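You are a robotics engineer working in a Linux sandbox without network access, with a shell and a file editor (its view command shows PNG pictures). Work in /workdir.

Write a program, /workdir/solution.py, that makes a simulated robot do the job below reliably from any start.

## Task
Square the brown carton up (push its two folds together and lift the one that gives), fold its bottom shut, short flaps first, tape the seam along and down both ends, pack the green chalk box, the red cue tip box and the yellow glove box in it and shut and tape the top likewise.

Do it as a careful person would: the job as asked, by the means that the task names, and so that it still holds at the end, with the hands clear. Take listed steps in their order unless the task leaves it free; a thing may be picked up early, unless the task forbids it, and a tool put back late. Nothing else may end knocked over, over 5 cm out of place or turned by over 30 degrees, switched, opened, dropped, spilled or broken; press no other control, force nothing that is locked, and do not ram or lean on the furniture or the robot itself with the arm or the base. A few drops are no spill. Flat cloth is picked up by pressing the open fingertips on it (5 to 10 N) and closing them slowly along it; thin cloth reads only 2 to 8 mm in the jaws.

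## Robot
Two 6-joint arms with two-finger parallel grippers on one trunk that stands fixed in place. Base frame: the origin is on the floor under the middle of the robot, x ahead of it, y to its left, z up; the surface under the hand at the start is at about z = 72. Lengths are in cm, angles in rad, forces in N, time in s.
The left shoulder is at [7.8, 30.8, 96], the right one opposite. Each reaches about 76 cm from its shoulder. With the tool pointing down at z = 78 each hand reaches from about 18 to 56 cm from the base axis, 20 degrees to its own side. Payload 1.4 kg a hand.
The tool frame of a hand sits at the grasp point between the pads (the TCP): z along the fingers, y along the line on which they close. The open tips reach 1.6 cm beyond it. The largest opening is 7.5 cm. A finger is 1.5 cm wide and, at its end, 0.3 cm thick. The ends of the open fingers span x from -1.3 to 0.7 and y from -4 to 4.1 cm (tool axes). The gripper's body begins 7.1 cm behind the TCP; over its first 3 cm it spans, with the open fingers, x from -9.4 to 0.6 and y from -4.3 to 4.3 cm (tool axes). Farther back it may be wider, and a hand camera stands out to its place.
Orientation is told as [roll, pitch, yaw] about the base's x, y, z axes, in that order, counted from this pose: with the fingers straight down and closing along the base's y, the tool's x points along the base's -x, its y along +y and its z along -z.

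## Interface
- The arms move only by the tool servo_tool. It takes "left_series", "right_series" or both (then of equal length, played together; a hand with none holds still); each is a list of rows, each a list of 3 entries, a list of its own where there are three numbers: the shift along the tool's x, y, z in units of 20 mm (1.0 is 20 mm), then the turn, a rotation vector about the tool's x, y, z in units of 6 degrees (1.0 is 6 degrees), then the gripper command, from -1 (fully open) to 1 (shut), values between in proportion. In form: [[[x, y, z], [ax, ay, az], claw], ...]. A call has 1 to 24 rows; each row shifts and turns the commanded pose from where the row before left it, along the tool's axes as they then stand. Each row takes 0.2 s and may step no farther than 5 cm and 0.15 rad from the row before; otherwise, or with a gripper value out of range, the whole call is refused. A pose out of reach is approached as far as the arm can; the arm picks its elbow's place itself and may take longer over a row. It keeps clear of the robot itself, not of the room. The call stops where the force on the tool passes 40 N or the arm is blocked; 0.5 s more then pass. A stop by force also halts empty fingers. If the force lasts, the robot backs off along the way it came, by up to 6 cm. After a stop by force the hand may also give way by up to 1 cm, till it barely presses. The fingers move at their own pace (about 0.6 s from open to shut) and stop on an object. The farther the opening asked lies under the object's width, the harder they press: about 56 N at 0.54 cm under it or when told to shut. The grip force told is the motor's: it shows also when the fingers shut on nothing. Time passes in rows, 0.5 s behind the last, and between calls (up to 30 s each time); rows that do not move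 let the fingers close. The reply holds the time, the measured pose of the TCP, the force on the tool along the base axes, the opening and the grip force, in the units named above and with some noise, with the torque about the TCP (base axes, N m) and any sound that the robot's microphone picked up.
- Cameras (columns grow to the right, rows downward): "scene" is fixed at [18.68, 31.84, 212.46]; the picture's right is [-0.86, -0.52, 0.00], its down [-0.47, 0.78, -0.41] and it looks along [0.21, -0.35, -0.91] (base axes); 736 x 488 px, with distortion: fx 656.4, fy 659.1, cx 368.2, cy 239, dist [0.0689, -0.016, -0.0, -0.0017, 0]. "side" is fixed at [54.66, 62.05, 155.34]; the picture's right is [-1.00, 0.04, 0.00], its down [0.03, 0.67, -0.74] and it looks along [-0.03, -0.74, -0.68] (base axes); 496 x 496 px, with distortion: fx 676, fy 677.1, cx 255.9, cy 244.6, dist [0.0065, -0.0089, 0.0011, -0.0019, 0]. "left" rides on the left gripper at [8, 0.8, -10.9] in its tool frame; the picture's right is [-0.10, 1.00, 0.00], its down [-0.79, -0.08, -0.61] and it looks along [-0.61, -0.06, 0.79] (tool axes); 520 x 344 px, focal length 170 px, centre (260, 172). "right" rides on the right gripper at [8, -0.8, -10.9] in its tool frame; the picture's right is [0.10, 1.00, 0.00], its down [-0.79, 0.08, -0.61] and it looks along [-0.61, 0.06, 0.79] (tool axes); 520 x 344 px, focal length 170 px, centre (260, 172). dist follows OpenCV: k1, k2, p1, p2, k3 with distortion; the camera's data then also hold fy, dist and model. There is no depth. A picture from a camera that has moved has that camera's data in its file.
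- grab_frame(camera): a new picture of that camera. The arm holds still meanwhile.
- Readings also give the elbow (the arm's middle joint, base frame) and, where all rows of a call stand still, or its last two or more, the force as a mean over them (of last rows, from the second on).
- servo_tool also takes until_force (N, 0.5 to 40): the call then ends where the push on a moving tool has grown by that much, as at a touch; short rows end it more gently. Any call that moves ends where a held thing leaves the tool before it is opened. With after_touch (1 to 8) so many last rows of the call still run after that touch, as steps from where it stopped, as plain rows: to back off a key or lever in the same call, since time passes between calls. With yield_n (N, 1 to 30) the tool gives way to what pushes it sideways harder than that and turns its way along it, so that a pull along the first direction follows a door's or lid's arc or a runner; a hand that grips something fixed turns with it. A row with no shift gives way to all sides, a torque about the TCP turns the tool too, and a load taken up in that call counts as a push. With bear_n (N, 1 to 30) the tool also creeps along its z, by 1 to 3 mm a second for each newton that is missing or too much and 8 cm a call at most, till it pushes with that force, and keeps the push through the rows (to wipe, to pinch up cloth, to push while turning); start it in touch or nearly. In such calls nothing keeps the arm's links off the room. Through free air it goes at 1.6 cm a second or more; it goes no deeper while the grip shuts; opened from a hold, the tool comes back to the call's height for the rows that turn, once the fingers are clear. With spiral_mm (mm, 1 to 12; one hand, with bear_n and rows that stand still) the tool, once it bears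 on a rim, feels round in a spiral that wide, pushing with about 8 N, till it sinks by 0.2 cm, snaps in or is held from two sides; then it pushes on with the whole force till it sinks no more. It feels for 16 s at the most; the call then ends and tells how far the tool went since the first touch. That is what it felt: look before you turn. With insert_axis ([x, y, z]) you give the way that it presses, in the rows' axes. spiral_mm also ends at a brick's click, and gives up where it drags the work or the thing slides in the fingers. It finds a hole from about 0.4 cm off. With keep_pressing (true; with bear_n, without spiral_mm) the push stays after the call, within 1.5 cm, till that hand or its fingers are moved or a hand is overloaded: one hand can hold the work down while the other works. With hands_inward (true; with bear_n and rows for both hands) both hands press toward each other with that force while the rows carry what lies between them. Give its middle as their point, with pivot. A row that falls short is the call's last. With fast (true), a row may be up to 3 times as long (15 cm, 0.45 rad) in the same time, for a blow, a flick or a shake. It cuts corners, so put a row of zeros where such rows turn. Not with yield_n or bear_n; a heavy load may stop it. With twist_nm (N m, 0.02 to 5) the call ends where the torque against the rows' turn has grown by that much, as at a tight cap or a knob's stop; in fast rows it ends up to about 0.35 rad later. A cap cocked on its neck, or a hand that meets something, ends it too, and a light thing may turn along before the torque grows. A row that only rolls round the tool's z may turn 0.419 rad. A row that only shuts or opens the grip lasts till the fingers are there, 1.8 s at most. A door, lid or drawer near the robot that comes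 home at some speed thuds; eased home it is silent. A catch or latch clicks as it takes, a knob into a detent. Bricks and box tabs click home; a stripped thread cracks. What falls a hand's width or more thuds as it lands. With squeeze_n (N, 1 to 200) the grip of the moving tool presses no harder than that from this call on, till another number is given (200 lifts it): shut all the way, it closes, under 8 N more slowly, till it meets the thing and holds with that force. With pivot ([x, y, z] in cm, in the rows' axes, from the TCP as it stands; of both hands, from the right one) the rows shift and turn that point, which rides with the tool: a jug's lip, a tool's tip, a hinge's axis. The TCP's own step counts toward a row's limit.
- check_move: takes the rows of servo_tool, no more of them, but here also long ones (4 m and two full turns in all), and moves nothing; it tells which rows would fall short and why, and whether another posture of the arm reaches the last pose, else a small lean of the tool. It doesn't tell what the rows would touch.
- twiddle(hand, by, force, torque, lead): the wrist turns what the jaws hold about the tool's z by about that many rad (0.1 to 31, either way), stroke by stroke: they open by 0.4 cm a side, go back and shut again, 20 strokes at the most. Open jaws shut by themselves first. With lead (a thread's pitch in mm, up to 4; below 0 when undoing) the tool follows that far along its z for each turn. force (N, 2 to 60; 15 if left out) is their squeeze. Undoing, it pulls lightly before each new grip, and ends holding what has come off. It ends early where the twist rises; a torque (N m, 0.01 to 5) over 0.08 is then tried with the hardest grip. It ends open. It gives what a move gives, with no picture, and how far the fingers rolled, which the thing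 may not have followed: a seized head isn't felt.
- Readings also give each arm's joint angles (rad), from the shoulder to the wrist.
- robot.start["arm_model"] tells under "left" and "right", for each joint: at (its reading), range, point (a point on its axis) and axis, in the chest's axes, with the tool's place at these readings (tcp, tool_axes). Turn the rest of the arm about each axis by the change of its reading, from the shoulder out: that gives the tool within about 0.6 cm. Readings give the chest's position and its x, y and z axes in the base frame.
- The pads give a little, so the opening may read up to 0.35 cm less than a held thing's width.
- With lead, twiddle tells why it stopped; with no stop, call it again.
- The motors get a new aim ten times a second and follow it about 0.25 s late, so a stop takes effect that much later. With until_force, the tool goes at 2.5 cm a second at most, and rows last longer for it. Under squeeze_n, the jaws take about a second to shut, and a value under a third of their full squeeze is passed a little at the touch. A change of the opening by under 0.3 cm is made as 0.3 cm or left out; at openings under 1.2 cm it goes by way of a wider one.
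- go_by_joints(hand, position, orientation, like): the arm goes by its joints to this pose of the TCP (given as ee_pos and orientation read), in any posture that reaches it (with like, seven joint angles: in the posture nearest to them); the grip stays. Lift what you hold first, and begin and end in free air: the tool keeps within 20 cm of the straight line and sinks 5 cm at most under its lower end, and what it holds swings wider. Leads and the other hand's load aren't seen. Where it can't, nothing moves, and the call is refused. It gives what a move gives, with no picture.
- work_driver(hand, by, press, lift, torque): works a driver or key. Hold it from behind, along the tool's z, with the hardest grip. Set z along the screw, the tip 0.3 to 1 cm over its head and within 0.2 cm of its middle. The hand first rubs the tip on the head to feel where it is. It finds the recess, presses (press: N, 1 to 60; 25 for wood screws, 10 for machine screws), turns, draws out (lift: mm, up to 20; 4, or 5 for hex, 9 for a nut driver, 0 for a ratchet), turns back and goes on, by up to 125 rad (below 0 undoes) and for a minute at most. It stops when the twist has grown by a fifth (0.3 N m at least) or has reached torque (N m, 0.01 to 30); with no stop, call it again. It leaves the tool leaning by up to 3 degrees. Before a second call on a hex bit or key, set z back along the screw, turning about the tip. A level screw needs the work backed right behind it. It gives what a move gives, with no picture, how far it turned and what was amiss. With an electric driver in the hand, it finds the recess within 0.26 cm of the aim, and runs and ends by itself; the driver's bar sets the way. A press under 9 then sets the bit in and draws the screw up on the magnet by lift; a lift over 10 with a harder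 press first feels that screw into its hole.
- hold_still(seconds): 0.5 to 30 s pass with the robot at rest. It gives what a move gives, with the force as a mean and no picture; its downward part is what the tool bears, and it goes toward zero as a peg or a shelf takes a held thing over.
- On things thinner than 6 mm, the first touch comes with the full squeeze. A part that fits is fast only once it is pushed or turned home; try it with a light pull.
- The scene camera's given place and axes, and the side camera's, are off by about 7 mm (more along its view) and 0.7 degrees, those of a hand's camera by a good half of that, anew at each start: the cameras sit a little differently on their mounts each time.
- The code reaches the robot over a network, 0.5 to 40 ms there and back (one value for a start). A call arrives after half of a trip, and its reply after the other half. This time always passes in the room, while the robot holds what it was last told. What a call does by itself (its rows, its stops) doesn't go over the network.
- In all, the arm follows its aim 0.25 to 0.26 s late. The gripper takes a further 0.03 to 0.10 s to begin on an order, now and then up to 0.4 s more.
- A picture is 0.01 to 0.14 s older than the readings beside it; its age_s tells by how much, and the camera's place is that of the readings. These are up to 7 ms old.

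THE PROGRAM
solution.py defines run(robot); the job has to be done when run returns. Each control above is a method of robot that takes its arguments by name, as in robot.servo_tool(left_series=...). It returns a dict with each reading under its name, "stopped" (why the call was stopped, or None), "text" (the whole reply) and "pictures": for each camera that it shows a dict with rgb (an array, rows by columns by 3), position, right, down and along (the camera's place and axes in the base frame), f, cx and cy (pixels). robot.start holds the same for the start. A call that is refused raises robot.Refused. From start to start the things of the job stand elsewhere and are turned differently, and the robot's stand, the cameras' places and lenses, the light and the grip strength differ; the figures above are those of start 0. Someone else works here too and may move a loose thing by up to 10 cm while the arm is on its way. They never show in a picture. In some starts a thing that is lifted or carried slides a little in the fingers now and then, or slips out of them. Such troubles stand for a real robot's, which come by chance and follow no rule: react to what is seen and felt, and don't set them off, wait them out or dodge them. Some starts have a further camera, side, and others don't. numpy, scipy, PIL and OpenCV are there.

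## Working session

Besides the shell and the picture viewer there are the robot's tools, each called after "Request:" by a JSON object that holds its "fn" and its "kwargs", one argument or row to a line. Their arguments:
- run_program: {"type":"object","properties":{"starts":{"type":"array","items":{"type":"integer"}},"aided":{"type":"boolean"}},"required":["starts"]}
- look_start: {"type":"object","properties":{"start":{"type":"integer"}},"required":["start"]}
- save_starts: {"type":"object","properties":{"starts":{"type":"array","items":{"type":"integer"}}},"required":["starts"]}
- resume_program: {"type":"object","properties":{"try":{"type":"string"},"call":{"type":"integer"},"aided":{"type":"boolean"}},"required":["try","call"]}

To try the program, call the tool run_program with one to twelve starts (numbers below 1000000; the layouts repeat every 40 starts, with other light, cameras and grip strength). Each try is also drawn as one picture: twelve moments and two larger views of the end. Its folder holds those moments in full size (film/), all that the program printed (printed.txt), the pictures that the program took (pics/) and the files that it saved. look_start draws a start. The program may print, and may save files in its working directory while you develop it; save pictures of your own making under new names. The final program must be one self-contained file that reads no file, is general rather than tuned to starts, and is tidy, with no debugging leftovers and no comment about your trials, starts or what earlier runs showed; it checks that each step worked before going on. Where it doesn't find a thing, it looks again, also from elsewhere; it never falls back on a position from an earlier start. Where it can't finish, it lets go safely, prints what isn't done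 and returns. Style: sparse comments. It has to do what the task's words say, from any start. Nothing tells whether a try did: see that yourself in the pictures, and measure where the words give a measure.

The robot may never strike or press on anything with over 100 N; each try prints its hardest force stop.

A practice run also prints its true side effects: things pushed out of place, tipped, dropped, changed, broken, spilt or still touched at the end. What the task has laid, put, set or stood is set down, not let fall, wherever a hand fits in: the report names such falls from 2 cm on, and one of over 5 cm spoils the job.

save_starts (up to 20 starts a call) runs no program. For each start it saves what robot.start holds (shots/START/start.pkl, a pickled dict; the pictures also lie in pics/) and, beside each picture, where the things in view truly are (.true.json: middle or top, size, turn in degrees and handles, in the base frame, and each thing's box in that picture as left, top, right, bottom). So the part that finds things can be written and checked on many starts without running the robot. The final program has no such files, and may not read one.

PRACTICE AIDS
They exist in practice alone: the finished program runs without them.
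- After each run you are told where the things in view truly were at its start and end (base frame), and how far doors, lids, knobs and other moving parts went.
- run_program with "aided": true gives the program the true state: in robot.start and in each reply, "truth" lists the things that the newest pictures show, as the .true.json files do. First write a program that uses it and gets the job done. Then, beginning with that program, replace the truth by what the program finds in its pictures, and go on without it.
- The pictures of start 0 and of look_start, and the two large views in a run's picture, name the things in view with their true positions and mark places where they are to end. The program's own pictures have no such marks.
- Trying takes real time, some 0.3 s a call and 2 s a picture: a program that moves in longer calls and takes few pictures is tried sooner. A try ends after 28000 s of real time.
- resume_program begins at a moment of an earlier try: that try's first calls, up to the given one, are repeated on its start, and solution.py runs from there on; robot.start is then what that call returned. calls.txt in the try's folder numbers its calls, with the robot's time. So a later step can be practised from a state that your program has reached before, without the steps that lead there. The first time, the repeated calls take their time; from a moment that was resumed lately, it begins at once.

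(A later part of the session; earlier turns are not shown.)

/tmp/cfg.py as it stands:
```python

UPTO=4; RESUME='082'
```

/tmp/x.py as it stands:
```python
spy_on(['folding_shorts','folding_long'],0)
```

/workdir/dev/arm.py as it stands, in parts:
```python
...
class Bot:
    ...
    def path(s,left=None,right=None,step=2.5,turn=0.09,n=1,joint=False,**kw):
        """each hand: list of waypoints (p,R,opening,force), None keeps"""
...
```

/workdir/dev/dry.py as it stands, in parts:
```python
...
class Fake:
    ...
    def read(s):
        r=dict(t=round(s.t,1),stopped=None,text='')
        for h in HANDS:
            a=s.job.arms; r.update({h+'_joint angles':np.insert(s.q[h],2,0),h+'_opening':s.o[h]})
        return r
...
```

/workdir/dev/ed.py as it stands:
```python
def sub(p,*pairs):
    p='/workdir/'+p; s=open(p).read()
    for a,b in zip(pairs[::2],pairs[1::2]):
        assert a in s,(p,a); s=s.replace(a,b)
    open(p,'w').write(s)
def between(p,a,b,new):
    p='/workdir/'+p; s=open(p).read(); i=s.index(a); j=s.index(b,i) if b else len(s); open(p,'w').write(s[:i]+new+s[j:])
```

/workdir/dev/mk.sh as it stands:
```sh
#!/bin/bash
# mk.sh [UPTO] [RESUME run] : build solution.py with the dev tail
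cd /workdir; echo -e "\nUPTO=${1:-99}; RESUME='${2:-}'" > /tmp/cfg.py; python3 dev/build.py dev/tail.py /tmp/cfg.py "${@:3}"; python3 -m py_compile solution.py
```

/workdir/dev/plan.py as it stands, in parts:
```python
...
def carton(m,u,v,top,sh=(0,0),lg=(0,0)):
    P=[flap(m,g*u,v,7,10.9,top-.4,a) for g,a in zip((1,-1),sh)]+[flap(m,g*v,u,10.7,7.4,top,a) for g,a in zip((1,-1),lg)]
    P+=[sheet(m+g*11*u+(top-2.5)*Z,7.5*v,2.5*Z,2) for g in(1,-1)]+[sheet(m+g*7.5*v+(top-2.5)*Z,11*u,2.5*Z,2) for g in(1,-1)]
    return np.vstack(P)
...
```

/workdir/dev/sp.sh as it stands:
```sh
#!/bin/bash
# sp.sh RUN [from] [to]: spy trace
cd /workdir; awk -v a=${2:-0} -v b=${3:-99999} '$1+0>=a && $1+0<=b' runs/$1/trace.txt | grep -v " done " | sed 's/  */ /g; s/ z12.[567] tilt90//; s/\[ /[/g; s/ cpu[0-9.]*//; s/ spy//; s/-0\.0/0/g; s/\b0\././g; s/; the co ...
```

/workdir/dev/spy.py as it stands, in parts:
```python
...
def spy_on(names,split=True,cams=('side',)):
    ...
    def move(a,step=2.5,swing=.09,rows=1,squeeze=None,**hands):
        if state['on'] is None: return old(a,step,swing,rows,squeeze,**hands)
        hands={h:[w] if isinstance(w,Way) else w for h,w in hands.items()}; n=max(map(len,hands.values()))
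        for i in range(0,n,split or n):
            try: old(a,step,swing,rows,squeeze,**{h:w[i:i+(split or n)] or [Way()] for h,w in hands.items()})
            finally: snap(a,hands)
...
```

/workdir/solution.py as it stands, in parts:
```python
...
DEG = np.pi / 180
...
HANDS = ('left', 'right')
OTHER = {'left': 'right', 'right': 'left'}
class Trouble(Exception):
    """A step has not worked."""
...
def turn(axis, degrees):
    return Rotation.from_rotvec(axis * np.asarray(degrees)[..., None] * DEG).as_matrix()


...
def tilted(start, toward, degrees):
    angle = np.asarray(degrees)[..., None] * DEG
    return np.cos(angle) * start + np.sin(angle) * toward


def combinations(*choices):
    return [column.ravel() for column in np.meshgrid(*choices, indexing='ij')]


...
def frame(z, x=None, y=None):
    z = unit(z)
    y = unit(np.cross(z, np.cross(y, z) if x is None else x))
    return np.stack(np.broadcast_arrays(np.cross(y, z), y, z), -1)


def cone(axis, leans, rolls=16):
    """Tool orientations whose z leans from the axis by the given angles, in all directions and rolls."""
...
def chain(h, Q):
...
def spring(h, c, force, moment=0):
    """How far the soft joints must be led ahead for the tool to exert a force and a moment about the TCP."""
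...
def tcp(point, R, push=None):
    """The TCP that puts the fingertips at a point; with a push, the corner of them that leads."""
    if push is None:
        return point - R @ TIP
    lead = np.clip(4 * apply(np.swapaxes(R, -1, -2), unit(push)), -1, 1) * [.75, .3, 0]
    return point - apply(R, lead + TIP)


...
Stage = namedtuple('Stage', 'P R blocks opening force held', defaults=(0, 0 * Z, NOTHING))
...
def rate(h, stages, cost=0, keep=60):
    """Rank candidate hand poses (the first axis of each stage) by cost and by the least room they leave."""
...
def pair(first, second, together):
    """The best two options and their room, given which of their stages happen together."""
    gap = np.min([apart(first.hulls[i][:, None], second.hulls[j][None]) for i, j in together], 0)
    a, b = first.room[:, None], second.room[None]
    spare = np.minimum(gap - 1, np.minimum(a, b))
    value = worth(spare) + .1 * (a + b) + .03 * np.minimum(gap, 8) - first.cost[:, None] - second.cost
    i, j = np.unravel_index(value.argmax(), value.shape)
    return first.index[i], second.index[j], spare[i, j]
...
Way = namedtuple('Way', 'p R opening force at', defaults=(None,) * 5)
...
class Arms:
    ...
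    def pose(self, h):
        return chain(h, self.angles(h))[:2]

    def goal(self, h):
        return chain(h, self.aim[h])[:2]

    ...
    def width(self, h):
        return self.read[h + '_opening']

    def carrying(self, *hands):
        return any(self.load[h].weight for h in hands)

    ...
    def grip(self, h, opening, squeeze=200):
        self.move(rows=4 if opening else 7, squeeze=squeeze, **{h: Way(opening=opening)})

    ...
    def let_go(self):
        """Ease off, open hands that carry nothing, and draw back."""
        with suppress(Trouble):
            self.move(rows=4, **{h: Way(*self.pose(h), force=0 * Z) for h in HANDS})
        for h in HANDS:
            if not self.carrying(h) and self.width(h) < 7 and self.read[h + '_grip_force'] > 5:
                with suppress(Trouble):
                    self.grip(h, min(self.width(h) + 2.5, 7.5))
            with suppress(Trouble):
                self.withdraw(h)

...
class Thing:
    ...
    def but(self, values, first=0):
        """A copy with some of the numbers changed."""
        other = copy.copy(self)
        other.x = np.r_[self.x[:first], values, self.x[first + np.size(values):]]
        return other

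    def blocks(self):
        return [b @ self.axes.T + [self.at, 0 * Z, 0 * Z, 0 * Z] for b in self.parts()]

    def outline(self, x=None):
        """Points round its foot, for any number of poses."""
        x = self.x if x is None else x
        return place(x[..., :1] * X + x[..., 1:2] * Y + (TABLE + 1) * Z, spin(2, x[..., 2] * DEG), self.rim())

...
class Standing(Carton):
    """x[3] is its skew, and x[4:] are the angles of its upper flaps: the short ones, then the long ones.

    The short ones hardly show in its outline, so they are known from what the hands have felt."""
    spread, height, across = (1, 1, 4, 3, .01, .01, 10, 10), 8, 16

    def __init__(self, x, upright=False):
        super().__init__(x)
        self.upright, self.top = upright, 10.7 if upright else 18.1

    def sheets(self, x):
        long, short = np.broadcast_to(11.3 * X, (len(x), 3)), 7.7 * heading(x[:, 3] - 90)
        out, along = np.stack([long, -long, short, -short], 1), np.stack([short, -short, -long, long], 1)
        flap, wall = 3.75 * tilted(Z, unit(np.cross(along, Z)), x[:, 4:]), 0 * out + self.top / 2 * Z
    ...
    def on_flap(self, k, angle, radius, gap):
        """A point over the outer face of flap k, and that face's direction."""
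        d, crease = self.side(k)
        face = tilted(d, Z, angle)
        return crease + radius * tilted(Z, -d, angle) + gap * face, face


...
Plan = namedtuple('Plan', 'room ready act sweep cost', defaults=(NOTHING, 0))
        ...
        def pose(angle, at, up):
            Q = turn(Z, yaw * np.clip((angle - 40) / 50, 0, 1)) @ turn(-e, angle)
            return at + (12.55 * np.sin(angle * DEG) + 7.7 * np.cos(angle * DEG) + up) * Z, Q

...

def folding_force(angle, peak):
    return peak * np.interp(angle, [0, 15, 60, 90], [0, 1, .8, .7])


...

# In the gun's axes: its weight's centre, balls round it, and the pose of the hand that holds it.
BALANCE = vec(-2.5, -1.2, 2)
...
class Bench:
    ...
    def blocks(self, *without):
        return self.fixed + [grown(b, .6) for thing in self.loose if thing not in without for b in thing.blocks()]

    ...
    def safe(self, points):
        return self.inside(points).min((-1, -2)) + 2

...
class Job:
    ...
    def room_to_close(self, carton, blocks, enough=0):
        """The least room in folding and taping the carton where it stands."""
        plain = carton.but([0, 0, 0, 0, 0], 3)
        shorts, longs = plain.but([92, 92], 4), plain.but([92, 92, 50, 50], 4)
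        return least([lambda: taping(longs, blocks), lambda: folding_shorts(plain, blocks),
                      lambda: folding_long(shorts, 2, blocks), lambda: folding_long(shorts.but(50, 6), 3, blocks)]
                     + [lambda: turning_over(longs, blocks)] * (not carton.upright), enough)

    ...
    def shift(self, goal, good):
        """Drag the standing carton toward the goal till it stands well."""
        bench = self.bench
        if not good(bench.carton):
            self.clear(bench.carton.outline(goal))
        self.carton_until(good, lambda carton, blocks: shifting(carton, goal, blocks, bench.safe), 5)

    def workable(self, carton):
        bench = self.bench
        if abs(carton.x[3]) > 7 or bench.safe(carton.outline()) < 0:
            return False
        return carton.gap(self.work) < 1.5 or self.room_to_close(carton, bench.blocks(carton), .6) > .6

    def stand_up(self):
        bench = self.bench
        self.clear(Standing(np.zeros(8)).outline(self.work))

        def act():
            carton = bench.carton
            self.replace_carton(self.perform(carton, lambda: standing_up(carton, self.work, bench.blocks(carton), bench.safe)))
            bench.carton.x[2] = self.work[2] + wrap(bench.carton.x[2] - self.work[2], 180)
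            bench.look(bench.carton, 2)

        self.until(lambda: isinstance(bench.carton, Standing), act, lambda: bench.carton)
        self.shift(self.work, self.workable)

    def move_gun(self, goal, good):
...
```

```bash
cd /workdir && python3 - <<'E'
s=open('dev/ed.py').read()
s=s.replace("p='/workdir/'+p;","p=path(p);")
s="def path(p): return '/workdir/'+p if '.' in p else '/workdir/src/'+p+'.py'\n"+s
open('dev/ed.py','w').write(s)
E
python3 - <<'E'
import sys; sys.path.insert(0,'dev')
from ed import *
between('f_steps','def folding_force(','# In the gun\'s axes','''def bend(arms, h, d, at, first=0, backed=True):
    """Push a flap in along its arc, as hard as its crease asks for; the other hand bears against that."""
    force = 4
    for angle in np.linspace(first, 90, 2 + int(85 - first) // 15)[1:]:
        face, along = tilted(d, Z, angle), tilted(Z, -d, angle)
        for _ in range(4):
            arms.move(step=.7, **{h: at(angle)._replace(force=-force * face), OTHER[h]: Way(force=backed * force * (face @ d) * d)})
            off, before = arms.pose(h)[0] - arms.goal(h)[0], force
            lag = 5.5 * np.arctan2(off @ face, 5.5 + off @ along)
            force = np.clip(force + .8 * lag / arms.give(h, face), 1, 15)
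            if abs(force - before) < 1.2 or abs(lag) < .6:
                break
        if lag > 1.5:
            raise Trouble('a flap does not go down')


def over_end(carton, k, R, aside, angle, opening=7.5, gap=.2):
    """The TCP for the inner finger to push short flap k; past 90 degrees the jaws straddle the end wall."""
    d, crease = carton.side(k)
    y = R[..., 1] * np.sign(R[..., 1] @ d)[..., None]
    aside = np.cross(d, Z) * np.asarray(aside)[..., None]
    if angle > 90:
        return tcp(crease + (.4 + gap) * d - 3.5 * Z + aside - y * opening / 2 + y * Z * opening, R)
    point = carton.on_flap(k, angle, np.interp(angle, [0, 90], [6, 5.3]), gap + .4)[0]
    return tcp(point + aside + y * (opening / 2 + .3 * np.cos(angle * DEG)), R)


def folding_shorts(carton, blocks):
    """Each hand folds a short flap in and clamps it far past flat; the right one steadies the carton first."""
    options, found, end = {}, {}, {'left': 0, 'right': 1}
    walls, steady = blocks + carton.blocks()[6:8], carton.x[5] < 12
    for h, k in end.items():
        d = carton.side(k)[0]
        side, lean, flip, aside = combinations(np.arange(-40, 41, 5), (0, 8, 16), (1, -1), range(-3, 4))
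        square = turn(d, side) @ frame(-Z, y=flip[:, None] * d)
        R = turn(np.cross(Z, d), lean) @ square
        pinch = tcp(carton.on_flap(k, 0, 4.5, .2)[0], square)
        stages = [Stage(over_end(carton, k, R, aside, *at), R, walls, 7.5)
                  for at in ((0, 7.5, 2.5), (45, 7.5, 1), (90, 7.5, .5), (150, 2.6, 0))]
        if h == 'right':
            stages += [Stage(pinch - back * square[..., 2], square, walls, 4) for back in (0, 5)]
        options[h], found[h] = rate(h, stages, (lean + 12 * abs(aside)) / 50 + abs(side) / 80), (R, aside, square, pinch)
    *picks, spare = pair(options['left'], options['right'], [(0, 5), (2, 4), (3, 4), (3, 0), (3, 2), (3, 3), (2, 2)])
    found = {h: [column[i] for column in found[h]] for h, i in zip(HANDS, picks)}
    square, pinch = found['right'][2:]

    def at(h, angle, opening=7.5, gap=.2, up=0):
        R, aside = found[h][:2]
        return Way(over_end(carton, end[h], R, aside, angle, opening, gap) + up * Z, R, opening)

    def push(arms, h, backed):
        arms.move(step=1.2, **{h: at(h, 0, gap=.8)})
        carton.x[4 + end[h]] = 30
        bend(arms, h, carton.side(end[h])[0], lambda angle: at(h, angle), 0, backed)
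        arms.move(step=.6, **{h: [at(h, 110, 7.5, 1.8, 2), at(h, 125, 6, 1.2)]})
        if (arms.pose(h)[0] - arms.goal(h)[0])[2] > 2:
            raise Trouble('the fingers do not get over an end wall')
        arms.move(rows=6, **{h: at(h, 150, 2.6, 0)._replace(force=0 * Z)})

    def act(arms):
        if steady:
            arms.move(step=1.2, right=Way(pinch))
            arms.grip('right', 0, 30)
        push(arms, 'left', steady)
        if steady:
            arms.grip('right', 4)
            wait = at('right', 0, gap=2.5)
            arms.move(right=[Way(pinch - 5 * square[:, 2]), wait._replace(p=wait.p - 3 * wait.R[:, 2]), wait])
        push(arms, 'right', True)
        arms.wait(6)
        arms.move(rows=4, **{h: at(h, 125, 6, 1) for h in HANDS})
        arms.move(step=1, **{h: [at(h, 90), at(h, 90, up=4)] for h in HANDS})
        return carton.but([92, 92], 4)

    return Plan(spare, {'left': at('left', 0, gap=2.5), 'right': Way(pinch - 5 * square[:, 2], square, 4) if steady
                        else at('right', 0, gap=2.5)}, act)


def folding_long(carton, k, blocks):
    """One hand folds a long flap down and holds it there; the other one backs the opposite wall."""
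    h, (d, _), rest = HANDS[k - 2], carton.side(k), np.clip(carton.x[4 + k], -20, 60)
    R, S = cone(-Z, (0, 10, 20, 30, 40, 50)), cone(-Z, (15, 30, 45, 60, 75))
    wall = carton.side(k ^ 1)[1] - .4 * d - 1.5 * Z

    def at(R, angle, gap=.2):
        point, face = carton.on_flap(k, angle, np.interp(angle, [0, 90], [6, 5.4]), gap)
        return tcp(point, R, -face)

    push = rate(h, [Stage(at(R, a, gap), R, blocks + carton.but(a, 4 + k).blocks())
                    for a, gap in ((rest, 3.5), (rest, 1.2), (60, 1.2), (90, 1.2))], R[:, 2, 2] + 1)
    back = rate(OTHER[h], [Stage(tcp(wall - gap * d, S, d), S, blocks + carton.blocks()) for gap in (3.5, 1)], (S[:, 2, 2] + 1) / 2)
    i, j, spare = pair(push, back, [(0, 0), (1, 1), (2, 1), (3, 1)])
    R, S = R[i], S[j]
    stop = tcp(wall, S, d)

    def act(arms):
        arms.move(step=1.2, **{h: Way(at(R, rest, .8)), OTHER[h]: Way(stop)})
        carton.x[4 + k] = max(rest, 20)
        try:
            bend(arms, h, d, lambda angle: Way(at(R, angle)), rest)
        except Trouble:
            if carton.x[4 + (k ^ 1)] < 30:
                carton.x[4:6] = 75
            raise
        arms.wait(6)
        arms.move(step=1, **{h: [Way(at(R, a), force=0 * Z) for a in (75, 60, 45, 30)] + [Way(at(R, 25, 2.5))]})
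        arms.move(**{OTHER[h]: Way(stop - 3 * d)})
        return carton.but(50, 4 + k)

    return Plan(spare, {h: Way(at(R, rest, 3.5), R, 0), OTHER[h]: Way(stop - 3.5 * d, S, 0)}, act)


''')
sub('b_arm','''    def carrying(self''','''    def give(self, h, direction):
        """How far (cm) a newton bends the arm in a direction."""
        c = chain(h, self.aim[h])
        return (chain(h, self.aim[h] + spring(h, c, direction)).P - c.P) @ direction

    def carrying(self''')
sub('b_arm','''            if not self.carrying(h) and self.width(h) < 7 and self.read[h + '_grip_force'] > 5:
                with suppress(Trouble):
                    self.grip(h, min(self.width(h) + 2.5, 7.5))''','''            if not self.carrying(h) and self.width(h) < 7:
                with suppress(Trouble):
                    self.grip(h, min(self.width(h) + 3.5, 7.5))''')
sub('e_things','''    The short ones hardly show in its outline, so they are known from what the hands have felt."""
    spread, height, across = (1, 1, 4, 3, .01, .01, 10, 10), 8, 16
''','''    Only a long flap that is folded in shows well in its outline; the others are known from what the hands have done."""
    height, across = 8, 16

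    @property
    def spread(self):
        return np.r_[1, 1, 4, 3, .01, .01, np.where(self.x[6:] > 8, 10, .01)]
''')
sub('h_job','''    def workable(self, carton):
        bench = self.bench
        if abs(carton.x[3]) > 7 or bench.safe(carton.outline()) < 0:
            return False
        return carton.gap(self.work) < 1.5 or self.room_to_close(carton, bench.blocks(carton), .6) > .6
''','''    def workable(self, carton, spare=.6):
        bench = self.bench
        if abs(carton.x[3]) > 7 or bench.safe(carton.outline()) < -1:
            return False
        return carton.gap(self.work) < 2 or self.room_to_close(carton, bench.blocks(carton), spare) > spare
''')
sub('h_job','''                self.shift(self.work, self.workable)
            if carton.x[4:6]''','''                self.shift(self.work, lambda carton: self.workable(carton, .1))
            if carton.x[4:6]''')
E
dev/mk.sh 4 082 dev/spy.py /tmp/x.py && grep -c "def bend" solution.py; cat dev/dry.py | head -60
```

```text
1
"""dry.py starts...: the job on a kinematic robot; perception returns what the steps expect"""
import sys,time,traceback,os; sys.path.insert(0,'/workdir/dev')
os.environ['OMP_NUM_THREADS']=os.environ['OPENBLAS_NUM_THREADS']='1'
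from rlog import src
import util,numpy as np,pickle
G=src(); globals().update(G)
class Fake:
    class Refused(Exception): pass
    def __init__(s,n):
        st,s.T=util.load(n); s.start=st; s.t=0; s.calls=0; s.warn={}; s.tag=''
        s.q={h:np.delete(st[h+'_joint angles'],2) for h in HANDS}; s.c={h:chain(h,s.q[h])[:2] for h in HANDS}; s.o={h:7.5 for h in HANDS}
    def read(s):
        r=dict(t=round(s.t,1),stopped=None,text='')
        for h in HANDS:
            a=s.job.arms; r.update({h+'_joint angles':np.insert(s.q[h],2,0),h+'_opening':s.o[h]})
        return r
    def servo_tool(s,left_series=None,right_series=None,**k):
        S={h:v for h,v in (('left',left_series),('right',right_series)) if v}; s.calls+=1
        for i in range(len(next(iter(S.values())))):
            for h,v in S.items():
                d,a,c=map(np.array,v[i]); p,R=s.c[h]
                assert norm(d)*2<5 and norm(a)*6*DEG<.15,('row too long',h,i,d,a)
                s.c[h]=(p+R@d*2,R@Rotation.from_rotvec(a*6*DEG).as_matrix()); s.o[h]=float((1-c)*3.75); s.q[h],m=joints(h,*s.c[h])
                if s.o[h]==0 and k.get('squeeze_n') in (15,200): s.o[h]=5 if k['squeeze_n']==15 else 2
                for n,x in (('limit',10*m+.1),('guard',guard(h,s.q[h],s.o[h])+.5)):
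                    if x<0: key=s.tag+' '+h[0]+n; s.warn[key]=min(s.warn.get(key,0),round(float(x),1))
            x=apart(*[hull(chain(h,s.q[h])) for h in HANDS]); s.t+=.2
            if x<.3: key=s.tag+' arms'; s.warn[key]=min(s.warn.get(key,9),round(float(x),1))
        s.t+=.5; return s.read()
    def hold_still(s,seconds): s.t+=seconds; return s.read()
G['print']=lambda *a:Fake.now.log.append('!'+str(a[-1])[:14].replace(' ','_'))
Arms.angles=lambda s,h: s.aim[h] if h in s.aim else np.delete(s.read[h+'_joint angles'],2)
Arms.reset=lambda s,h,f=Arms.reset:(f(s,h),s.unsure.update({h:False}))
edges=pickle.load(open('/workdir/dev/edges.pkl','rb'))
def survey(b):
    r=b.arms.robot; T=r.T; c,e,t=util.flat(T); b.carton.x=vec(*c[:2],bearing(e),2); g=T['red tape gun']
    b.gun.x=vec(*(vec(*g['centre'])+spin(2,g['yaw']*DEG)@[3.75,.85,0])[:2],g['yaw'])
    for box in b.boxes: o=[v for k,v in T.items() if k.startswith(box.paint) and k.endswith('box')][0]; box.x=vec(*o['centre'][:2],o['yaw'])
    for h in HANDS: b.arms.glide(**{h:[TOUR[h][-1]]})
    b.corner,away=edges[r.n]; L=T.get('carton leaflet'); tent=[]
    if L:
        w=heading(L['yaw']+90); al=np.cross(Z,w); mid=vec(*L['centre'][:2],TABLE)-9.64*w; slope=13.25*Z+4.82*w; back=4*unit(np.cross(slope,al)); back*=np.sign(back@w)
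        tent=[block(mid+slope+back,22*al,slope,back),block(mid+15*w+13.25*Z,22*al,5*w,13.25*Z)]
    b.furnish(away,tent); b.loose=[b.carton,b.gun,*b.boxes]; b.fence()
Bench.survey=survey
def glance(b,thing,doubt=1): b.arms.robot.pics+=3; return 0
Bench.glance=glance
def perform(job,thing,planner,f=Job.perform):
    def p():
        plan=planner(); r=job.arms.robot; name=plan.act.__qualname__.split('.')[0]; r.tag=name
        r.log.append('%s%s:%.1f'%(name[:5] if 'fold' not in name[:4] else name[8:13],thing.name[0] if isinstance(thing,Box) else '',plan.room)); return plan
    return f(job,thing,p)
Job.perform=perform
def one(n,upto=99):
    r=Fake.now=Fake(n); r.n=n; r.log=[]; r.pics=0; job=r.job=Job(r); t=time.time(); ok='ok'
    for i,(name,step) in enumerate(job.steps()[:upto]):
        r.tag=name
        try: step()
        except Trouble as e: ok='FAIL %s: %s'%(name,e); break
        except Exception: ok='CRASH '+name+traceback.format_exc()[-600:]; break
```

Request:
{"fn": "resume_program", "kwargs": {
  "try": "082_start13",
  "call": 137,
  "aided": true
}}

```text
start 13: the program ran to its end; ended at 475 s after 212 calls; force stops 1, the hardest at 72 N; side effects: none; picture: runs/086_start13/film.png
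truly, at the start (base frame, cm): brown carton middle [36.6, -1.5, 72.2], turned -145.0 degrees; green chalk box middle [44.5, 18.3, 73.4], turned 23.0 degrees; brown carton inside top [34.0, 2.2, 79.8], turned -145.0 degrees; red cue tip box middle [66.0, 6.2, 73.5], turned 132.0 degrees; yellow glove box middle [56.1, 4.8, 73.7], turned 129.0 degrees; brown carton back wall middle [24.3, -10.1, 73.1], turned to 178.0 degrees (shut 90.0, open 0.0); brown carton back top flap middle [29.3, -17.4, 73.1], turned to 0.0 degrees (shut 90.0, open 0.0); brown carton front top flap middle [41.6, -8.8, 72.2], turned to 0.0 degrees (shut 90.0, open 0.0); brown carton left wall middle [39.5, 0.5, 72.8], turned to 2.0 degrees (shut 90.0, open 0.0); brown carton left top flap middle [44.3, -6.5, 72.8], turned to 0.0 degrees (shut 90.0, open 0.0); brown carton back bottom flap middle [19.2, -2.8, 73.1], turned to 0.0 degrees (shut 90.0, open 0.0); brown carton front bottom flap middle [31.5, 5.8, 72.2], turned to 0.0 degrees (shut 90.0, open 0.0); brown carton right bottom flap middle [16.5, -5.1, 72.4], turned to -0.0 degrees (shut 90.0, open 0.0); brown carton left bottom flap middle [34.6, 7.5, 72.8], turned to 0.0 degrees (shut 90.0, open 0.0); red tape gun middle [10.9, -32.0, 74.9], turned -23.0 degrees; carton leaflet middle [50.0, -39.2, 85.3], turned -136.0 degrees
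truly, at the end (base frame, cm): brown carton middle [36.7, -10.8, 84.6], turned -34.0 degrees; green chalk box middle [44.5, 18.3, 73.4], turned 23.0 degrees; brown carton inside top [40.9, -4.4, 89.1], turned -34.0 degrees; red cue tip box middle [66.0, 6.2, 73.5], turned 132.0 degrees; yellow glove box middle [57.1, 5.1, 73.7], turned 124.0 degrees; brown carton front bottom flap middle [38.3, -8.3, 92.0], turned to 52.4 degrees (shut 90.0, open 0.0); brown carton back wall middle [45.7, 1.6, 84.6], turned to 92.6 degrees (shut 90.0, open 0.0); brown carton right bottom flap middle [47.4, -8.6, 89.3], turned to 91.0 degrees (shut 90.0, open 0.0); brown carton back bottom flap middle [44.1, -0.9, 92.1], turned to 52.1 degrees (shut 90.0, open 0.0); brown carton left bottom flap middle [35.0, -0.6, 89.3], turned to 89.9 degrees (shut 90.0, open 0.0); brown carton right wall middle [50.5, -10.8, 84.6], turned to 87.4 degrees (shut 90.0, open 0.0); brown carton left wall middle [31.9, 1.6, 84.6], turned to 87.4 degrees (shut 90.0, open 0.0); brown carton back top flap middle [45.7, 1.5, 75.8], turned to 1.7 degrees (shut 90.0, open 0.0); brown carton left top flap middle [32.0, 1.6, 76.2], turned to 1.2 degrees (shut 90.0, open 0.0); brown carton front top flap middle [36.8, -10.7, 75.8], turned to 2.7 degrees (shut 90.0, open 0.0); carton leaflet middle [50.0, -39.2, 85.3], turned -136.0 degrees
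truly, parts that move: brown carton back wall turns from 90 (shut) to 0 (open) degrees: 178 at the start, 91.9 to 178 on the way, 92.6 at the end; brown carton back top flap turns from 90 (shut) to 0 (open) degrees: 0 at the start, 0 to 2.8 on the way, 1.7 at the end; brown carton front top flap turns from 90 (shut) to 0 (open) degrees: 0 at the start, 0 to 3.2 on the way, 2.7 at the end; brown carton left wall turns from 90 (shut) to 0 (open) degrees: 2 at the start, 2 to 88.1 on the way, 87.4 at the end; brown carton left top flap turns from 90 (shut) to 0 (open) degrees: 0 at the start, 0 to 1.3 on the way, 1.2 at the end; brown carton back bottom flap turns from 90 (shut) to 0 (open) degrees: 0 at the start, -8.6 to 90.4 on the way, 52.1 at the end; brown carton front bottom flap turns from 90 (shut) to 0 (open) degrees: 0 at the start, -1.8 to 90.3 on the way, 52.4 at the end; brown carton right bottom flap turns from 90 (shut) to 0 (open) degrees: -0 at the start, -0 to 150.9 on the way, 91 at the end
Trouble: stopped in row 7 (right hand): the force on the tool passed its limit at 72 N (the readings are from after the stop); the commanded pose is now the measured one
END t475
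```

```bash
cd /workdir && dev/sp.sh 086_start13 | sed 's/ w[0-9.]*//g' | awk '{ if ($0 ~ /lag/) { sub(/^ /,""); } print }' | cut -c1-170 | head -90
```

```text
 137 276 STEP 3 folding its bottom shut
 137 276 plan folding_shorts left right room2.5
 143 287 see carton off0.1 [40.0 -3.4 145.5 -3.2 0 .0 .8 -1.6] err [-.2 .0 -.5 .9 1.4 .0 .4 -1.6] f0.95/1.5
 143 287 ACT folding_shorts
145 289 [-.2 -.1 .5] [-4 -1 0 0 0] l[17.8 .1 22.2] lag[-.1 .1 .0] F[-4 -1 2] r[-11.3 .2 22.1] lag[.0 .2 .3] F[-1 1 3]
147 293 [-.4 .3 2.5] [-1 -1 0 0 0] l[17.7 .1 22.3] lag[-.1 .1 .1] F[-5 -1 2] r[-11.4 .1 22.1] lag[0 .1 .3] F[-1 2 3]
149 294 [-.3 .3 2.5] [-2 -1 0 0 0] l[16.5 .0 21.8] lag[.3 .1 -.3] F[5 1 -2] r[-11.4 .1 22.1] lag[0 .1 .3] F[0 2 3]
151 295 [-.4 .2 2.5] [-2 10 0 0 0] l[13.7 .1 21.9] lag[-.3 .1 -.1] F[10 1 -3] r[-11.2 .0 22.1] lag[.1 .1 .3] F[-4 2 2]
153 296 [-.7 .2 2.5] [-2 19 1 0 0] l[12.7 .1 21.7] lag[.1 .1 .2] F[10 0 2] r[-11.4 0 22.1] lag[-.1 .0 .3] F[-3 0 2]
155 297 [-.7 .2 2.5] [-2 37 1 0 0] l[11.2 .1 20.8] lag[-.1 .1 .2] F[10 1 1] r[-11.5 .0 22.1] lag[-.1 .0 .3] F[-2 1 3]
157 298 [-.7 .2 2.5] [-2 53 1 0 0] l[10.2 .1 19.7] lag[-.2 .1 .2] F[7 0 3] r[-11.5 0 22.1] lag[-.1 .0 .3] F[-1 3 3]
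159 299 [-.7 .2 2.5] [-2 68 1 0 -1] l[9.5 .2 18.5] lag[-.2 .2 .3] F[4 1 6] r[-11.5 0 22.1] lag[-.1 .0 .3] F[0 2 3]
161 300 [-.8 .2 2.5] [-2 81 1 0 -1] l[9.1 .1 17.2] lag[-.3 .1 .4] F[0 0 9] r[-11.6 -.1 22.2] lag[-.2 0 .4] F[-2 1 2]
163 302 [-.8 .2 2.5] [-2 135 1 0 -1] l[9.7 .2 12.8] lag[-.1 .2 -.2] F[-2 0 5] r[-11.6 -.1 22.1] lag[-.2 0 .3] F[0 2 5]
165 304 [-.3 .0 3.5] [-3 154 1 0 -1] z12.9 tilt90 l[10.1 .2 13.1] lag[-.2 .2 -.4] F[-4 1 -2] r[-11.4 -.2 22.1] lag[0 -.2 .3] F[1 0 1]
167 306 [.2 .0 3.5] [-3 154 1 0 -1] l[10.6 .1 13.1] lag[.3 .1 -.3] F[-6 1 -1] r[-11.4 -.2 22.1] lag[0 -.2 .3] F[2 2 2]
169 308 [.2 .0 3.5] [-3 154 1 0 -1] l[10.6 .1 13.1] lag[.4 .1 -.3] F[-4 1 -2] r[-17.9 -.9 22.8] lag[0 .1 .6] F[0 -1 3]
171 309 [.3 .0 3.5] [-3 154 1 0 -1] l[10.6 .1 13.1] lag[.4 .1 -.3] F[-5 0 -3] r[-16.1 -.7 21.2] lag[.1 .2 -1.0] F[-10 -8 3]
173 310 [.3 -.1 3.5] [-5 153 8 0 -1] z12.8 tilt90 l[10.5 .0 13.2] lag[.2 .0 -.3] F[-1 0 -2] r[-13.9 -.7 21.3] lag[.1 .3 -.7] F[-12 -6 4]
175 312 [.4 -.1 3.5] [-5 153 12 0 -1] l[10.7 .0 13.1] lag[.4 .0 -.4] F[-2 0 0] r[-13.6 -.7 21.1] lag[-1.0 .3 -.4] F[-12 -5 3]
177 313 [.5 -.2 4.5] [-5 153 24 0 -1] l[10.7 .0 13.1] lag[.4 .0 -.4] F[-3 0 0] r[-12.8 -.9 20.7] lag[-1.4 .1 .1] F[-13 -4 5]
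179 314 [.5 -.2 4.5] [-5 153 29 0 -1] l[10.7 .0 13.1] lag[.4 .0 -.4] F[1 0 -2] r[-12.3 -.9 20.6] lag[-1.0 .1 -.1] F[-12 -5 5]
181 315 [.5 -.2 4.5] [-5 153 50 -3 -1] l[10.6 .1 13.1] lag[.4 .1 -.3] F[-1 0 -1] r[-11.2 -.9 19.5] lag[-.8 .1 -.1] F[-11 -5 7]
183 316 [.5 -.2 4.5] [-5 153 59 -5 -1] l[10.7 .1 13.1] lag[.4 .1 -.3] F[-4 0 -2] r[-10.8 -.9 18.9] lag[-1.1 .1 .6] F[-9 -2 11]
185 317 [.5 -.2 4.5] [-5 153 61 -5 -1] l[10.7 .1 13.1] lag[.4 .1 -.3] F[-1 0 -3] r[-10.7 -.9 18.6] lag[-.9 .1 .4] F[-8 -1 10]
187 318 [.5 -.4 4.5] [-5 153 67 -7 -1] l[10.8 -.1 13.1] lag[.5 -.1 -.4] F[-4 -1 0] r[-10.6 -1.0 18.1] lag[-1.2 .0 1.2] F[-6 1 16]
189 319 [.5 -.4 4.5] [-5 153 68 -8 -1] l[10.8 -.2 13.1] lag[.5 -.2 -.4] F[-2 0 -1] r[-10.6 -1.0 18.0] lag[-1.1 .0 1.1] F[-6 1 18]
191 320 [.5 -.5 4.5] [-5 153 68 -8 -1] l[10.8 -.1 13.1] lag[.5 -.1 -.4] F[-2 0 -1] r[-10.6 -1.0 17.9] lag[-1.1 .1 1.0] F[-5 1 18]
 192 322 ! [('stopped', 'stopped in row 7 (right hand): the force on the tool passed its limit at 72 N (the readings are from after the stop)')]
193 322 [.3 -.2 2.5] [-1 153 136 0 -1] l[10.6 -.2 13.1] lag[.4 -.2 -.3] F[-1 0 -1] r[-8.6 .8 11.7] lag[.0 .0 .0] F[1 0 1]
 193 322 TROUBLE stopped in row 7 (right hand): the force on the tool passed its limit at 72 N (the readings are from after the stop) @ play:430 < play:2206 < move:457 < 
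 204 334 see carton off3.8 [40.2 -6.1 140.6 -3.2 30.0 30.0 .9 -1.6] err [-.2 0 -.4 -1.4 -59.4 -49.3 1.5 -.1] f0.91/2.5 f0.91/2.5
 204 334 plan shifting left room3.0
 208 340 see carton off0.3 [39.9 -5.9 140.5 -.4 30.0 30.0 .9 -1.6] err [-.4 .1 -.5 1.4 -59.4 -49.3 1.5 -.1] f0.85/1.9
 208 340 ACT shifting
 219 355 see carton off1.3 [40.9 -4.6 144.9 -1.8 30.0 30.0 .9 -1.6] err [-.2 -.1 -1.1 1.0 -59.3 -49.0 -.4 -.2] f0.91/2.5
 219 355 plan folding_shorts left right room1.8
 224 363 see carton off0.3 [40.8 -4.7 145.5 -1.9 30.0 30.0 .9 -1.6] err [-.3 -.1 -.5 .9 -59.3 -49.0 -.4 -.2] f0.88/1.4
 224 363 ACT folding_shorts
226 364 [-.2 -.3 .5] [-2 89 79 1 -1] l[16.4 -.1 21.2] lag[.2 0 -.9] F[5 -1 -2] r[-18.0 .3 22.6] lag[.1 .2 -.1] F[6 4 -1]
228 366 [-.2 -.3 .5] [-2 89 79 1 -1] l[12.1 -.1 22.0] lag[-1.9 -.1 -.1] F[7 0 -2] r[-18.0 .3 22.7] lag[.1 .2 0] F[7 4 -2]
230 367 [-.2 -.3 .5] [-2 89 79 1 -1] l[12.4 -.2 21.9] lag[-1.5 -.2 -.2] F[4 0 -2] r[-18.1 .3 22.7] lag[.0 .2 0] F[7 6 -2]
232 368 [-.2 -.3 .5] [-2 89 79 1 -1] l[12.0 -.3 21.0] lag[-.6 -.2 -.5] F[7 1 -2] r[-18.1 .3 22.6] lag[.0 .2 -.1] F[6 5 -2]
234 369 [-.2 -.3 .5] [-2 89 79 1 -1] l[11.3 -.3 19.7] lag[0 -.2 -.9] F[7 1 -1] r[-18.1 .3 22.6] lag[.0 .2 -.1] F[6 5 -2]
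236 370 [-.2 -.3 .5] [-2 89 79 1 -1] l[10.5 -.4 18.6] lag[.2 -.3 -.8] F[8 1 -1] r[-18.1 .3 22.6] lag[.0 .2 -.1] F[6 5 -2]
238 371 [-.2 -.3 .5] [-2 89 79 1 -1] l[9.9 -.4 17.3] lag[.2 -.3 -.9] F[2 1 1] r[-18.1 .3 22.7] lag[.1 .2 -.1] F[6 5 -1]
240 372 [-.2 -.3 .5] [-2 93 79 1 -1] l[9.5 -.3 16.4] lag[.1 -.2 -.5] F[0 1 4] r[-18.1 .3 22.7] lag[.0 .2 0] F[7 4 -3]
242 374 [.2 -.3 .5] [-2 128 79 1 -1] l[9.4 -.2 12.9] lag[-.4 -.2 0] F[1 2 3] r[-18.1 .3 22.7] lag[.0 .2 0] F[6 4 -2]
244 376 [-.4 -.3 -.5] [-2 154 79 1 -1] l[10.0 -.1 12.7] lag[-.3 -.1 -.8] F[-8 1 -2] r[-18.1 .3 22.7] lag[.0 .2 0] F[5 3 -2]
246 377 [-.3 -.3 -.5] [-2 154 79 1 -1] l[10.0 -.1 12.7] lag[-.2 -.1 -.7] F[-9 0 -2] r[-16.1 .1 21.6] lag[.1 .0 -1.1] F[-9 -8 4]
248 378 [-1.4 -.2 .5] [-2 154 79 1 -1] z12.8 tilt90 l[9.0 -.1 13.1] lag[-1.3 -.1 -.4] F[-5 0 -1] r[-11.6 .7 21.0] lag[2.4 .6 -1.5] F[-8 -7 3]
250 379 [-.9 -.3 .5] [-2 153 79 1 -1] l[9.4 -.1 13.0] lag[-.8 -.1 -.4] F[-5 2 -2] r[-12.5 .3 21.1] lag[1.6 .2 -1.5] F[-1 -2 -2]
252 380 [-.7 -.3 -.5] [-1 153 79 1 -1] l[9.6 -.1 12.9] lag[-.6 -.1 -.5] F[-7 0 -2] r[-11.9 .2 21.0] lag[.8 .1 -1.0] F[-9 -7 1]
254 381 [-.7 -.3 -.5] [-1 153 79 1 -1] l[9.7 -.1 12.9] lag[-.6 -.1 -.5] F[-6 0 -1] r[-10.7 .3 20.1] lag[.7 .2 -1.1] F[-9 -7 3]
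256 383 [-.7 -.3 -.5] [-1 153 79 1 -1] l[9.8 -.1 12.8] lag[-.5 -.1 -.6] F[-6 1 -1] r[-9.9 .4 18.9] lag[.5 .3 -1.1] F[-6 -6 1]
258 384 [-.6 -.3 .5] [-3 153 84 1 -1] l[9.8 -.1 12.8] lag[-.5 -.1 -.6] F[-6 1 -2] r[-9.5 .4 17.9] lag[.2 .3 -.8] F[-8 -6 2]
260 385 [-.6 -.3 .5] [-3 153 92 1 -1] l[9.8 -.1 12.8] lag[-.5 -.1 -.6] F[-6 0 -1] r[-9.5 .4 17.1] lag[.0 .3 -.2] F[-4 -3 3]
262 387 [-.5 -.5 .5] [-2 153 125 1 -1] l[9.8 -.2 12.8] lag[-.4 -.1 -.6] F[-6 0 -2] r[-9.6 0 14.0] lag[.1 .0 .6] F[-1 1 6]
264 389 [-.2 -.6 1.5] [-4 153 150 1 -1] l[10.2 -.2 12.8] lag[0 -.2 -.6] F[-6 0 0] r[-10.3 -.1 13.8] lag[-.1 -.1 .2] F[7 5 0]
267 397 [-.1 -.5 .5] [-3 132 132 1 -1] l[9.4 -.2 12.7] lag[-.2 -.2 -.3] F[7 -1 0] r[-9.7 -.3 13.7] lag[-.2 -.2 .3] F[-5 -4 3]
269 399 [-.2 -.5 .5] [-2 97 97 1 -1] l[9.2 -.3 19.7] lag[-.2 -.2 -1.1] F[1 1 -3] r[-9.5 .0 20.4] lag[.0 0 -.9] F[0 1 -4]
 274 403 see carton off0.4 [41.1 -4.4 145.8 -2.0 92.0 92.0 .9 -1.6] err [-.2 0 -.2 .3 -5.0 -5.4 -.3 -.2] f0.93/2.6
 274 403 plan folding_long left right room2.6
 280 414 see carton off0.5 [41.1 -4.2 144.7 -2.2 92.0 92.0 .9 -1.7] err [-.2 .2 -1.3 .1 -5.0 -5.4 -.3 -.3] f0.89/1.5
 280 414 ACT folding_long
282 416 [-.3 .1 1.3] [-2 97 97 1 -1] l[-.3 -8.8 22.8] lag[-.2 .2 -.9] F[-10 -2 2] r[.6 8.7 15.8] lag[.4 .3 -.2] F[3 5 0]
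284 417 [-.3 .3 1.3] [-2 96 96 7 0] l[0 -7.4 22.0] lag[.0 -.5 -1.4] F[-9 -6 3] r[.5 8.4 15.9] lag[.2 .0 -.1] F[5 10 -1]
286 418 [-.3 .3 1.3] [-2 96 96 11 0] l[0 -7.0 22.0] lag[.1 -1.5 -.8] F[-9 -8 6] r[.4 8.4 15.9] lag[.2 0 -.1] F[5 9 0]
288 419 [-.3 .3 1.3] [-2 96 96 12 0] l[0 -6.8 22.0] lag[.1 -1.3 -.8] F[-4 -9 3] r[.4 8.3 15.9] lag[.2 0 -.1] F[4 11 0]
290 420 [-.3 .3 1.3] [-2 96 96 13 0] l[0 -6.7 21.9] lag[.1 -1.2 -.9] F[-6 -10 6] r[.5 8.3 16.0] lag[.3 0 -.1] F[3 11 -1]
292 421 [-.4 .3 1.3] [-2 96 96 15 0] l[0 -6.5 21.9] lag[.1 -1.0 -.9] F[-6 -10 5] r[.5 8.3 16.0] lag[.3 0 -.1] F[4 13 0]
294 422 [-.3 .3 1.3] [-2 96 95 42 0] l[.1 -4.7 21.1] lag[.3 -.4 -.8] F[-4 -7 7] r[.4 8.3 16.0] lag[.2 -.1 0] F[3 12 0]
296 423 [-.3 .3 1.3] [-2 96 95 64 0] l[.1 -3.4 19.9] lag[.4 -.1 -.9] F[-2 -4 8] r[.4 8.3 15.9] lag[.2 0 -.1] F[4 10 -1]
298 424 [-.3 .3 1.3] [-2 96 95 65 0] l[.1 -3.4 19.8] lag[.5 -.1 -1.0] F[4 -5 5] r[.4 8.3 15.9] lag[.2 0 -.1] F[5 9 1]
300 425 [-.3 .3 1.3] [-2 96 94 65 0] l[.1 -3.5 19.8] lag[.4 -.2 -1.0] F[9 -3 2] r[.4 8.4 15.9] lag[.2 .0 -.1] F[4 10 0]
302 426 [-.3 .3 1.3] [-2 95 94 65 0] l[.0 -3.5 19.8] lag[.4 -.2 -.9] F[9 -3 1] r[.4 8.4 15.9] lag[.2 .0 -.1] F[3 7 1]
304 427 [-.3 .3 1.3] [-2 95 94 68 0] l[.1 -3.3 19.4] lag[.6 -.6 0] F[1 -3 8] r[.4 8.4 15.9] lag[.2 .1 -.1] F[2 5 1]
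306 428 [-.3 .3 1.3] [-2 95 94 87 0] l[.1 -3.1 18.0] lag[.5 -.8 -.1] F[2 -3 9] r[.4 8.4 15.9] lag[.2 .0 -.1] F[3 5 -1]
309 437 [-.4 .2 1.3] [-2 95 94 52 0] l[-.4 -8.2 23.7] lag[-.2 -.2 -.4] F[10 2 -4] r[.4 8.4 15.9] lag[.2 .0 -.1] F[2 4 0]
311 438 [-.4 .2 1.3] [-2 95 94 52 0] l[-.2 -8.1 23.7] lag[-.1 -.1 -.4] F[10 2 -4] r[0 11.3 16.0] lag[-.2 -.1 .0] F[-2 -4 0]
 316 442 see carton off0.5 [41.0 -4.6 145.3 -1.8 92.0 92.0 52.7 -1.7] err [-.2 .0 -.7 .5 -3.0 -2.8 .6 -2.2] f0.94/2.6
 316 442 plan folding_long right left room2.5
 321 448 see carton off0.4 [40.8 -4.7 145.7 -1.4 92.0 92.0 49.4 -1.7] err [-.5 -.1 -.3 .9 -3.0 -2.8 -2.7 -2.2] f0.90/1.7
 321 448 ACT folding_long
323 450 [-.4 -.3 .3] [-2 95 94 52 0] l[-.5 -8.5 14.6] lag[.2 .2 -1.5] F[-12 -4 1] r[-.3 9.0 23.4] lag[.1 .3 -.1] F[4 7 -3]
325 451 [-.3 -.2 .3] [-2 94 94 52 9] l[-.5 -8.3 14.7] lag[.2 .4 -1.4] F[-10 -6 0] r[-.1 6.8 23.5] lag[.3 .2 .1] F[4 11 -1]
327 452 [-.4 -.3 .3] [-2 94 94 52 18] l[-.5 -8.4 14.6] lag[.1 .3 -1.4] F[-10 -6 -1] r[-.1 5.9 23.1] lag[.1 .8 .3] F[2 12 2]
329 453 [-.4 -.3 .3] [-2 94 94 52 19] l[-.5 -8.4 14.6] lag[.2 .3 -1.4] F[-9 -7 0] r[-.1 5.8 23.1] lag[.1 .6 .3] F[2 11 3]
331 454 [-.4 -.3 .3] [-2 94 91 52 23] l[-.5 -8.3 14.7] lag[.1 .4 -1.4] F[-3 -7 -2] r[-.1 5.3 22.9] lag[.1 .2 .1] F[3 12 2]
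333 455 [-.4 -.3 .3] [-2 89 91 52 46] l[-.4 -8.3 14.6] lag[.2 .4 -1.4] F[-10 -8 -1] r[-.2 3.5 21.6] lag[-.1 -.4 -.3] F[4 11 2]
```

```bash
cd /workdir && python3 - <<'E'
import sys; sys.path.insert(0,'dev')
from ed import *
sub('f_steps','''            off, before = arms.pose(h)[0] - arms.goal(h)[0], force
            lag = 5.5 * np.arctan2(off @ face, 5.5 + off @ along)
            force = np.clip(force + .8 * lag / arms.give(h, face), 1, 15)
            if abs(force - before) < 1.2 or abs(lag) < .6:
                break
        if lag > 1.5:
            raise Trouble('a flap does not go down')
''','''            off, before = arms.pose(h)[0] - arms.goal(h)[0], force
            lag = 5.5 * np.arctan2(off @ face, 5.5 + off @ along)
            force = np.clip(force + .8 * lag / arms.give(h, face), 1, 12)
            if lag < .8 or force < before + 1:
                break
        if lag > (1 if angle > 70 else 1.8):
            raise Trouble('a flap does not go down')
''','''        arms.move(step=.6, **{h: [at(h, 110, 7.5, 1.8, 2), at(h, 125, 6, 1.2)]})
        if (arms.pose(h)[0] - arms.goal(h)[0])[2] > 2:
            raise Trouble('the fingers do not get over an end wall')
        arms.move(rows=6, **{h: at(h, 150, 2.6, 0)._replace(force=0 * Z)})
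''','''        arms.move(step=.6, **{h: [at(h, 110, 7.5, 1.8, 1.5)._replace(force=-5 * Z), at(h, 110, 6.2, .2, 1.2)]})
        if (arms.pose(h)[0] - arms.goal(h)[0])[2] > 1.5:
            raise Trouble('the fingers do not get over an end wall')
''','''        push(arms, 'right', True)
        arms.wait(6)
''','''        push(arms, 'right', True)
        arms.move(step=.6, **{h: at(h, 125, 5.6, .2)._replace(force=-3 * Z) for h in HANDS})
        arms.move(rows=6, **{h: at(h, 150, 2.6, 0)._replace(force=0 * Z) for h in HANDS})
        arms.wait(6)
''','''    """Each hand folds a short flap in and clamps it far past flat; the right one steadies the carton first."""
''','''    """Each hand folds a short flap in, and then both clamp them far past flat, so that they stay down.

    The right hand steadies the carton for the first flap, and that flap, held between the walls, keeps it square."""
''','''        arms.move(step=.6, **{h: [at(h, 110, 7.5, 1.8, 1.5)''','''        arms.move(step=.6, **{h: [at(h, 110, 7.5, 1.8, 1.5)''')
sub('h_job','abs(carton.x[3]) > 7','abs(carton.x[3]) > 6')
E
cat > /tmp/x.py <<'E'
spy_on(['folding_shorts'],0)
E
dev/mk.sh 4 082 dev/spy.py /tmp/x.py
```

```text
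(no output)
```

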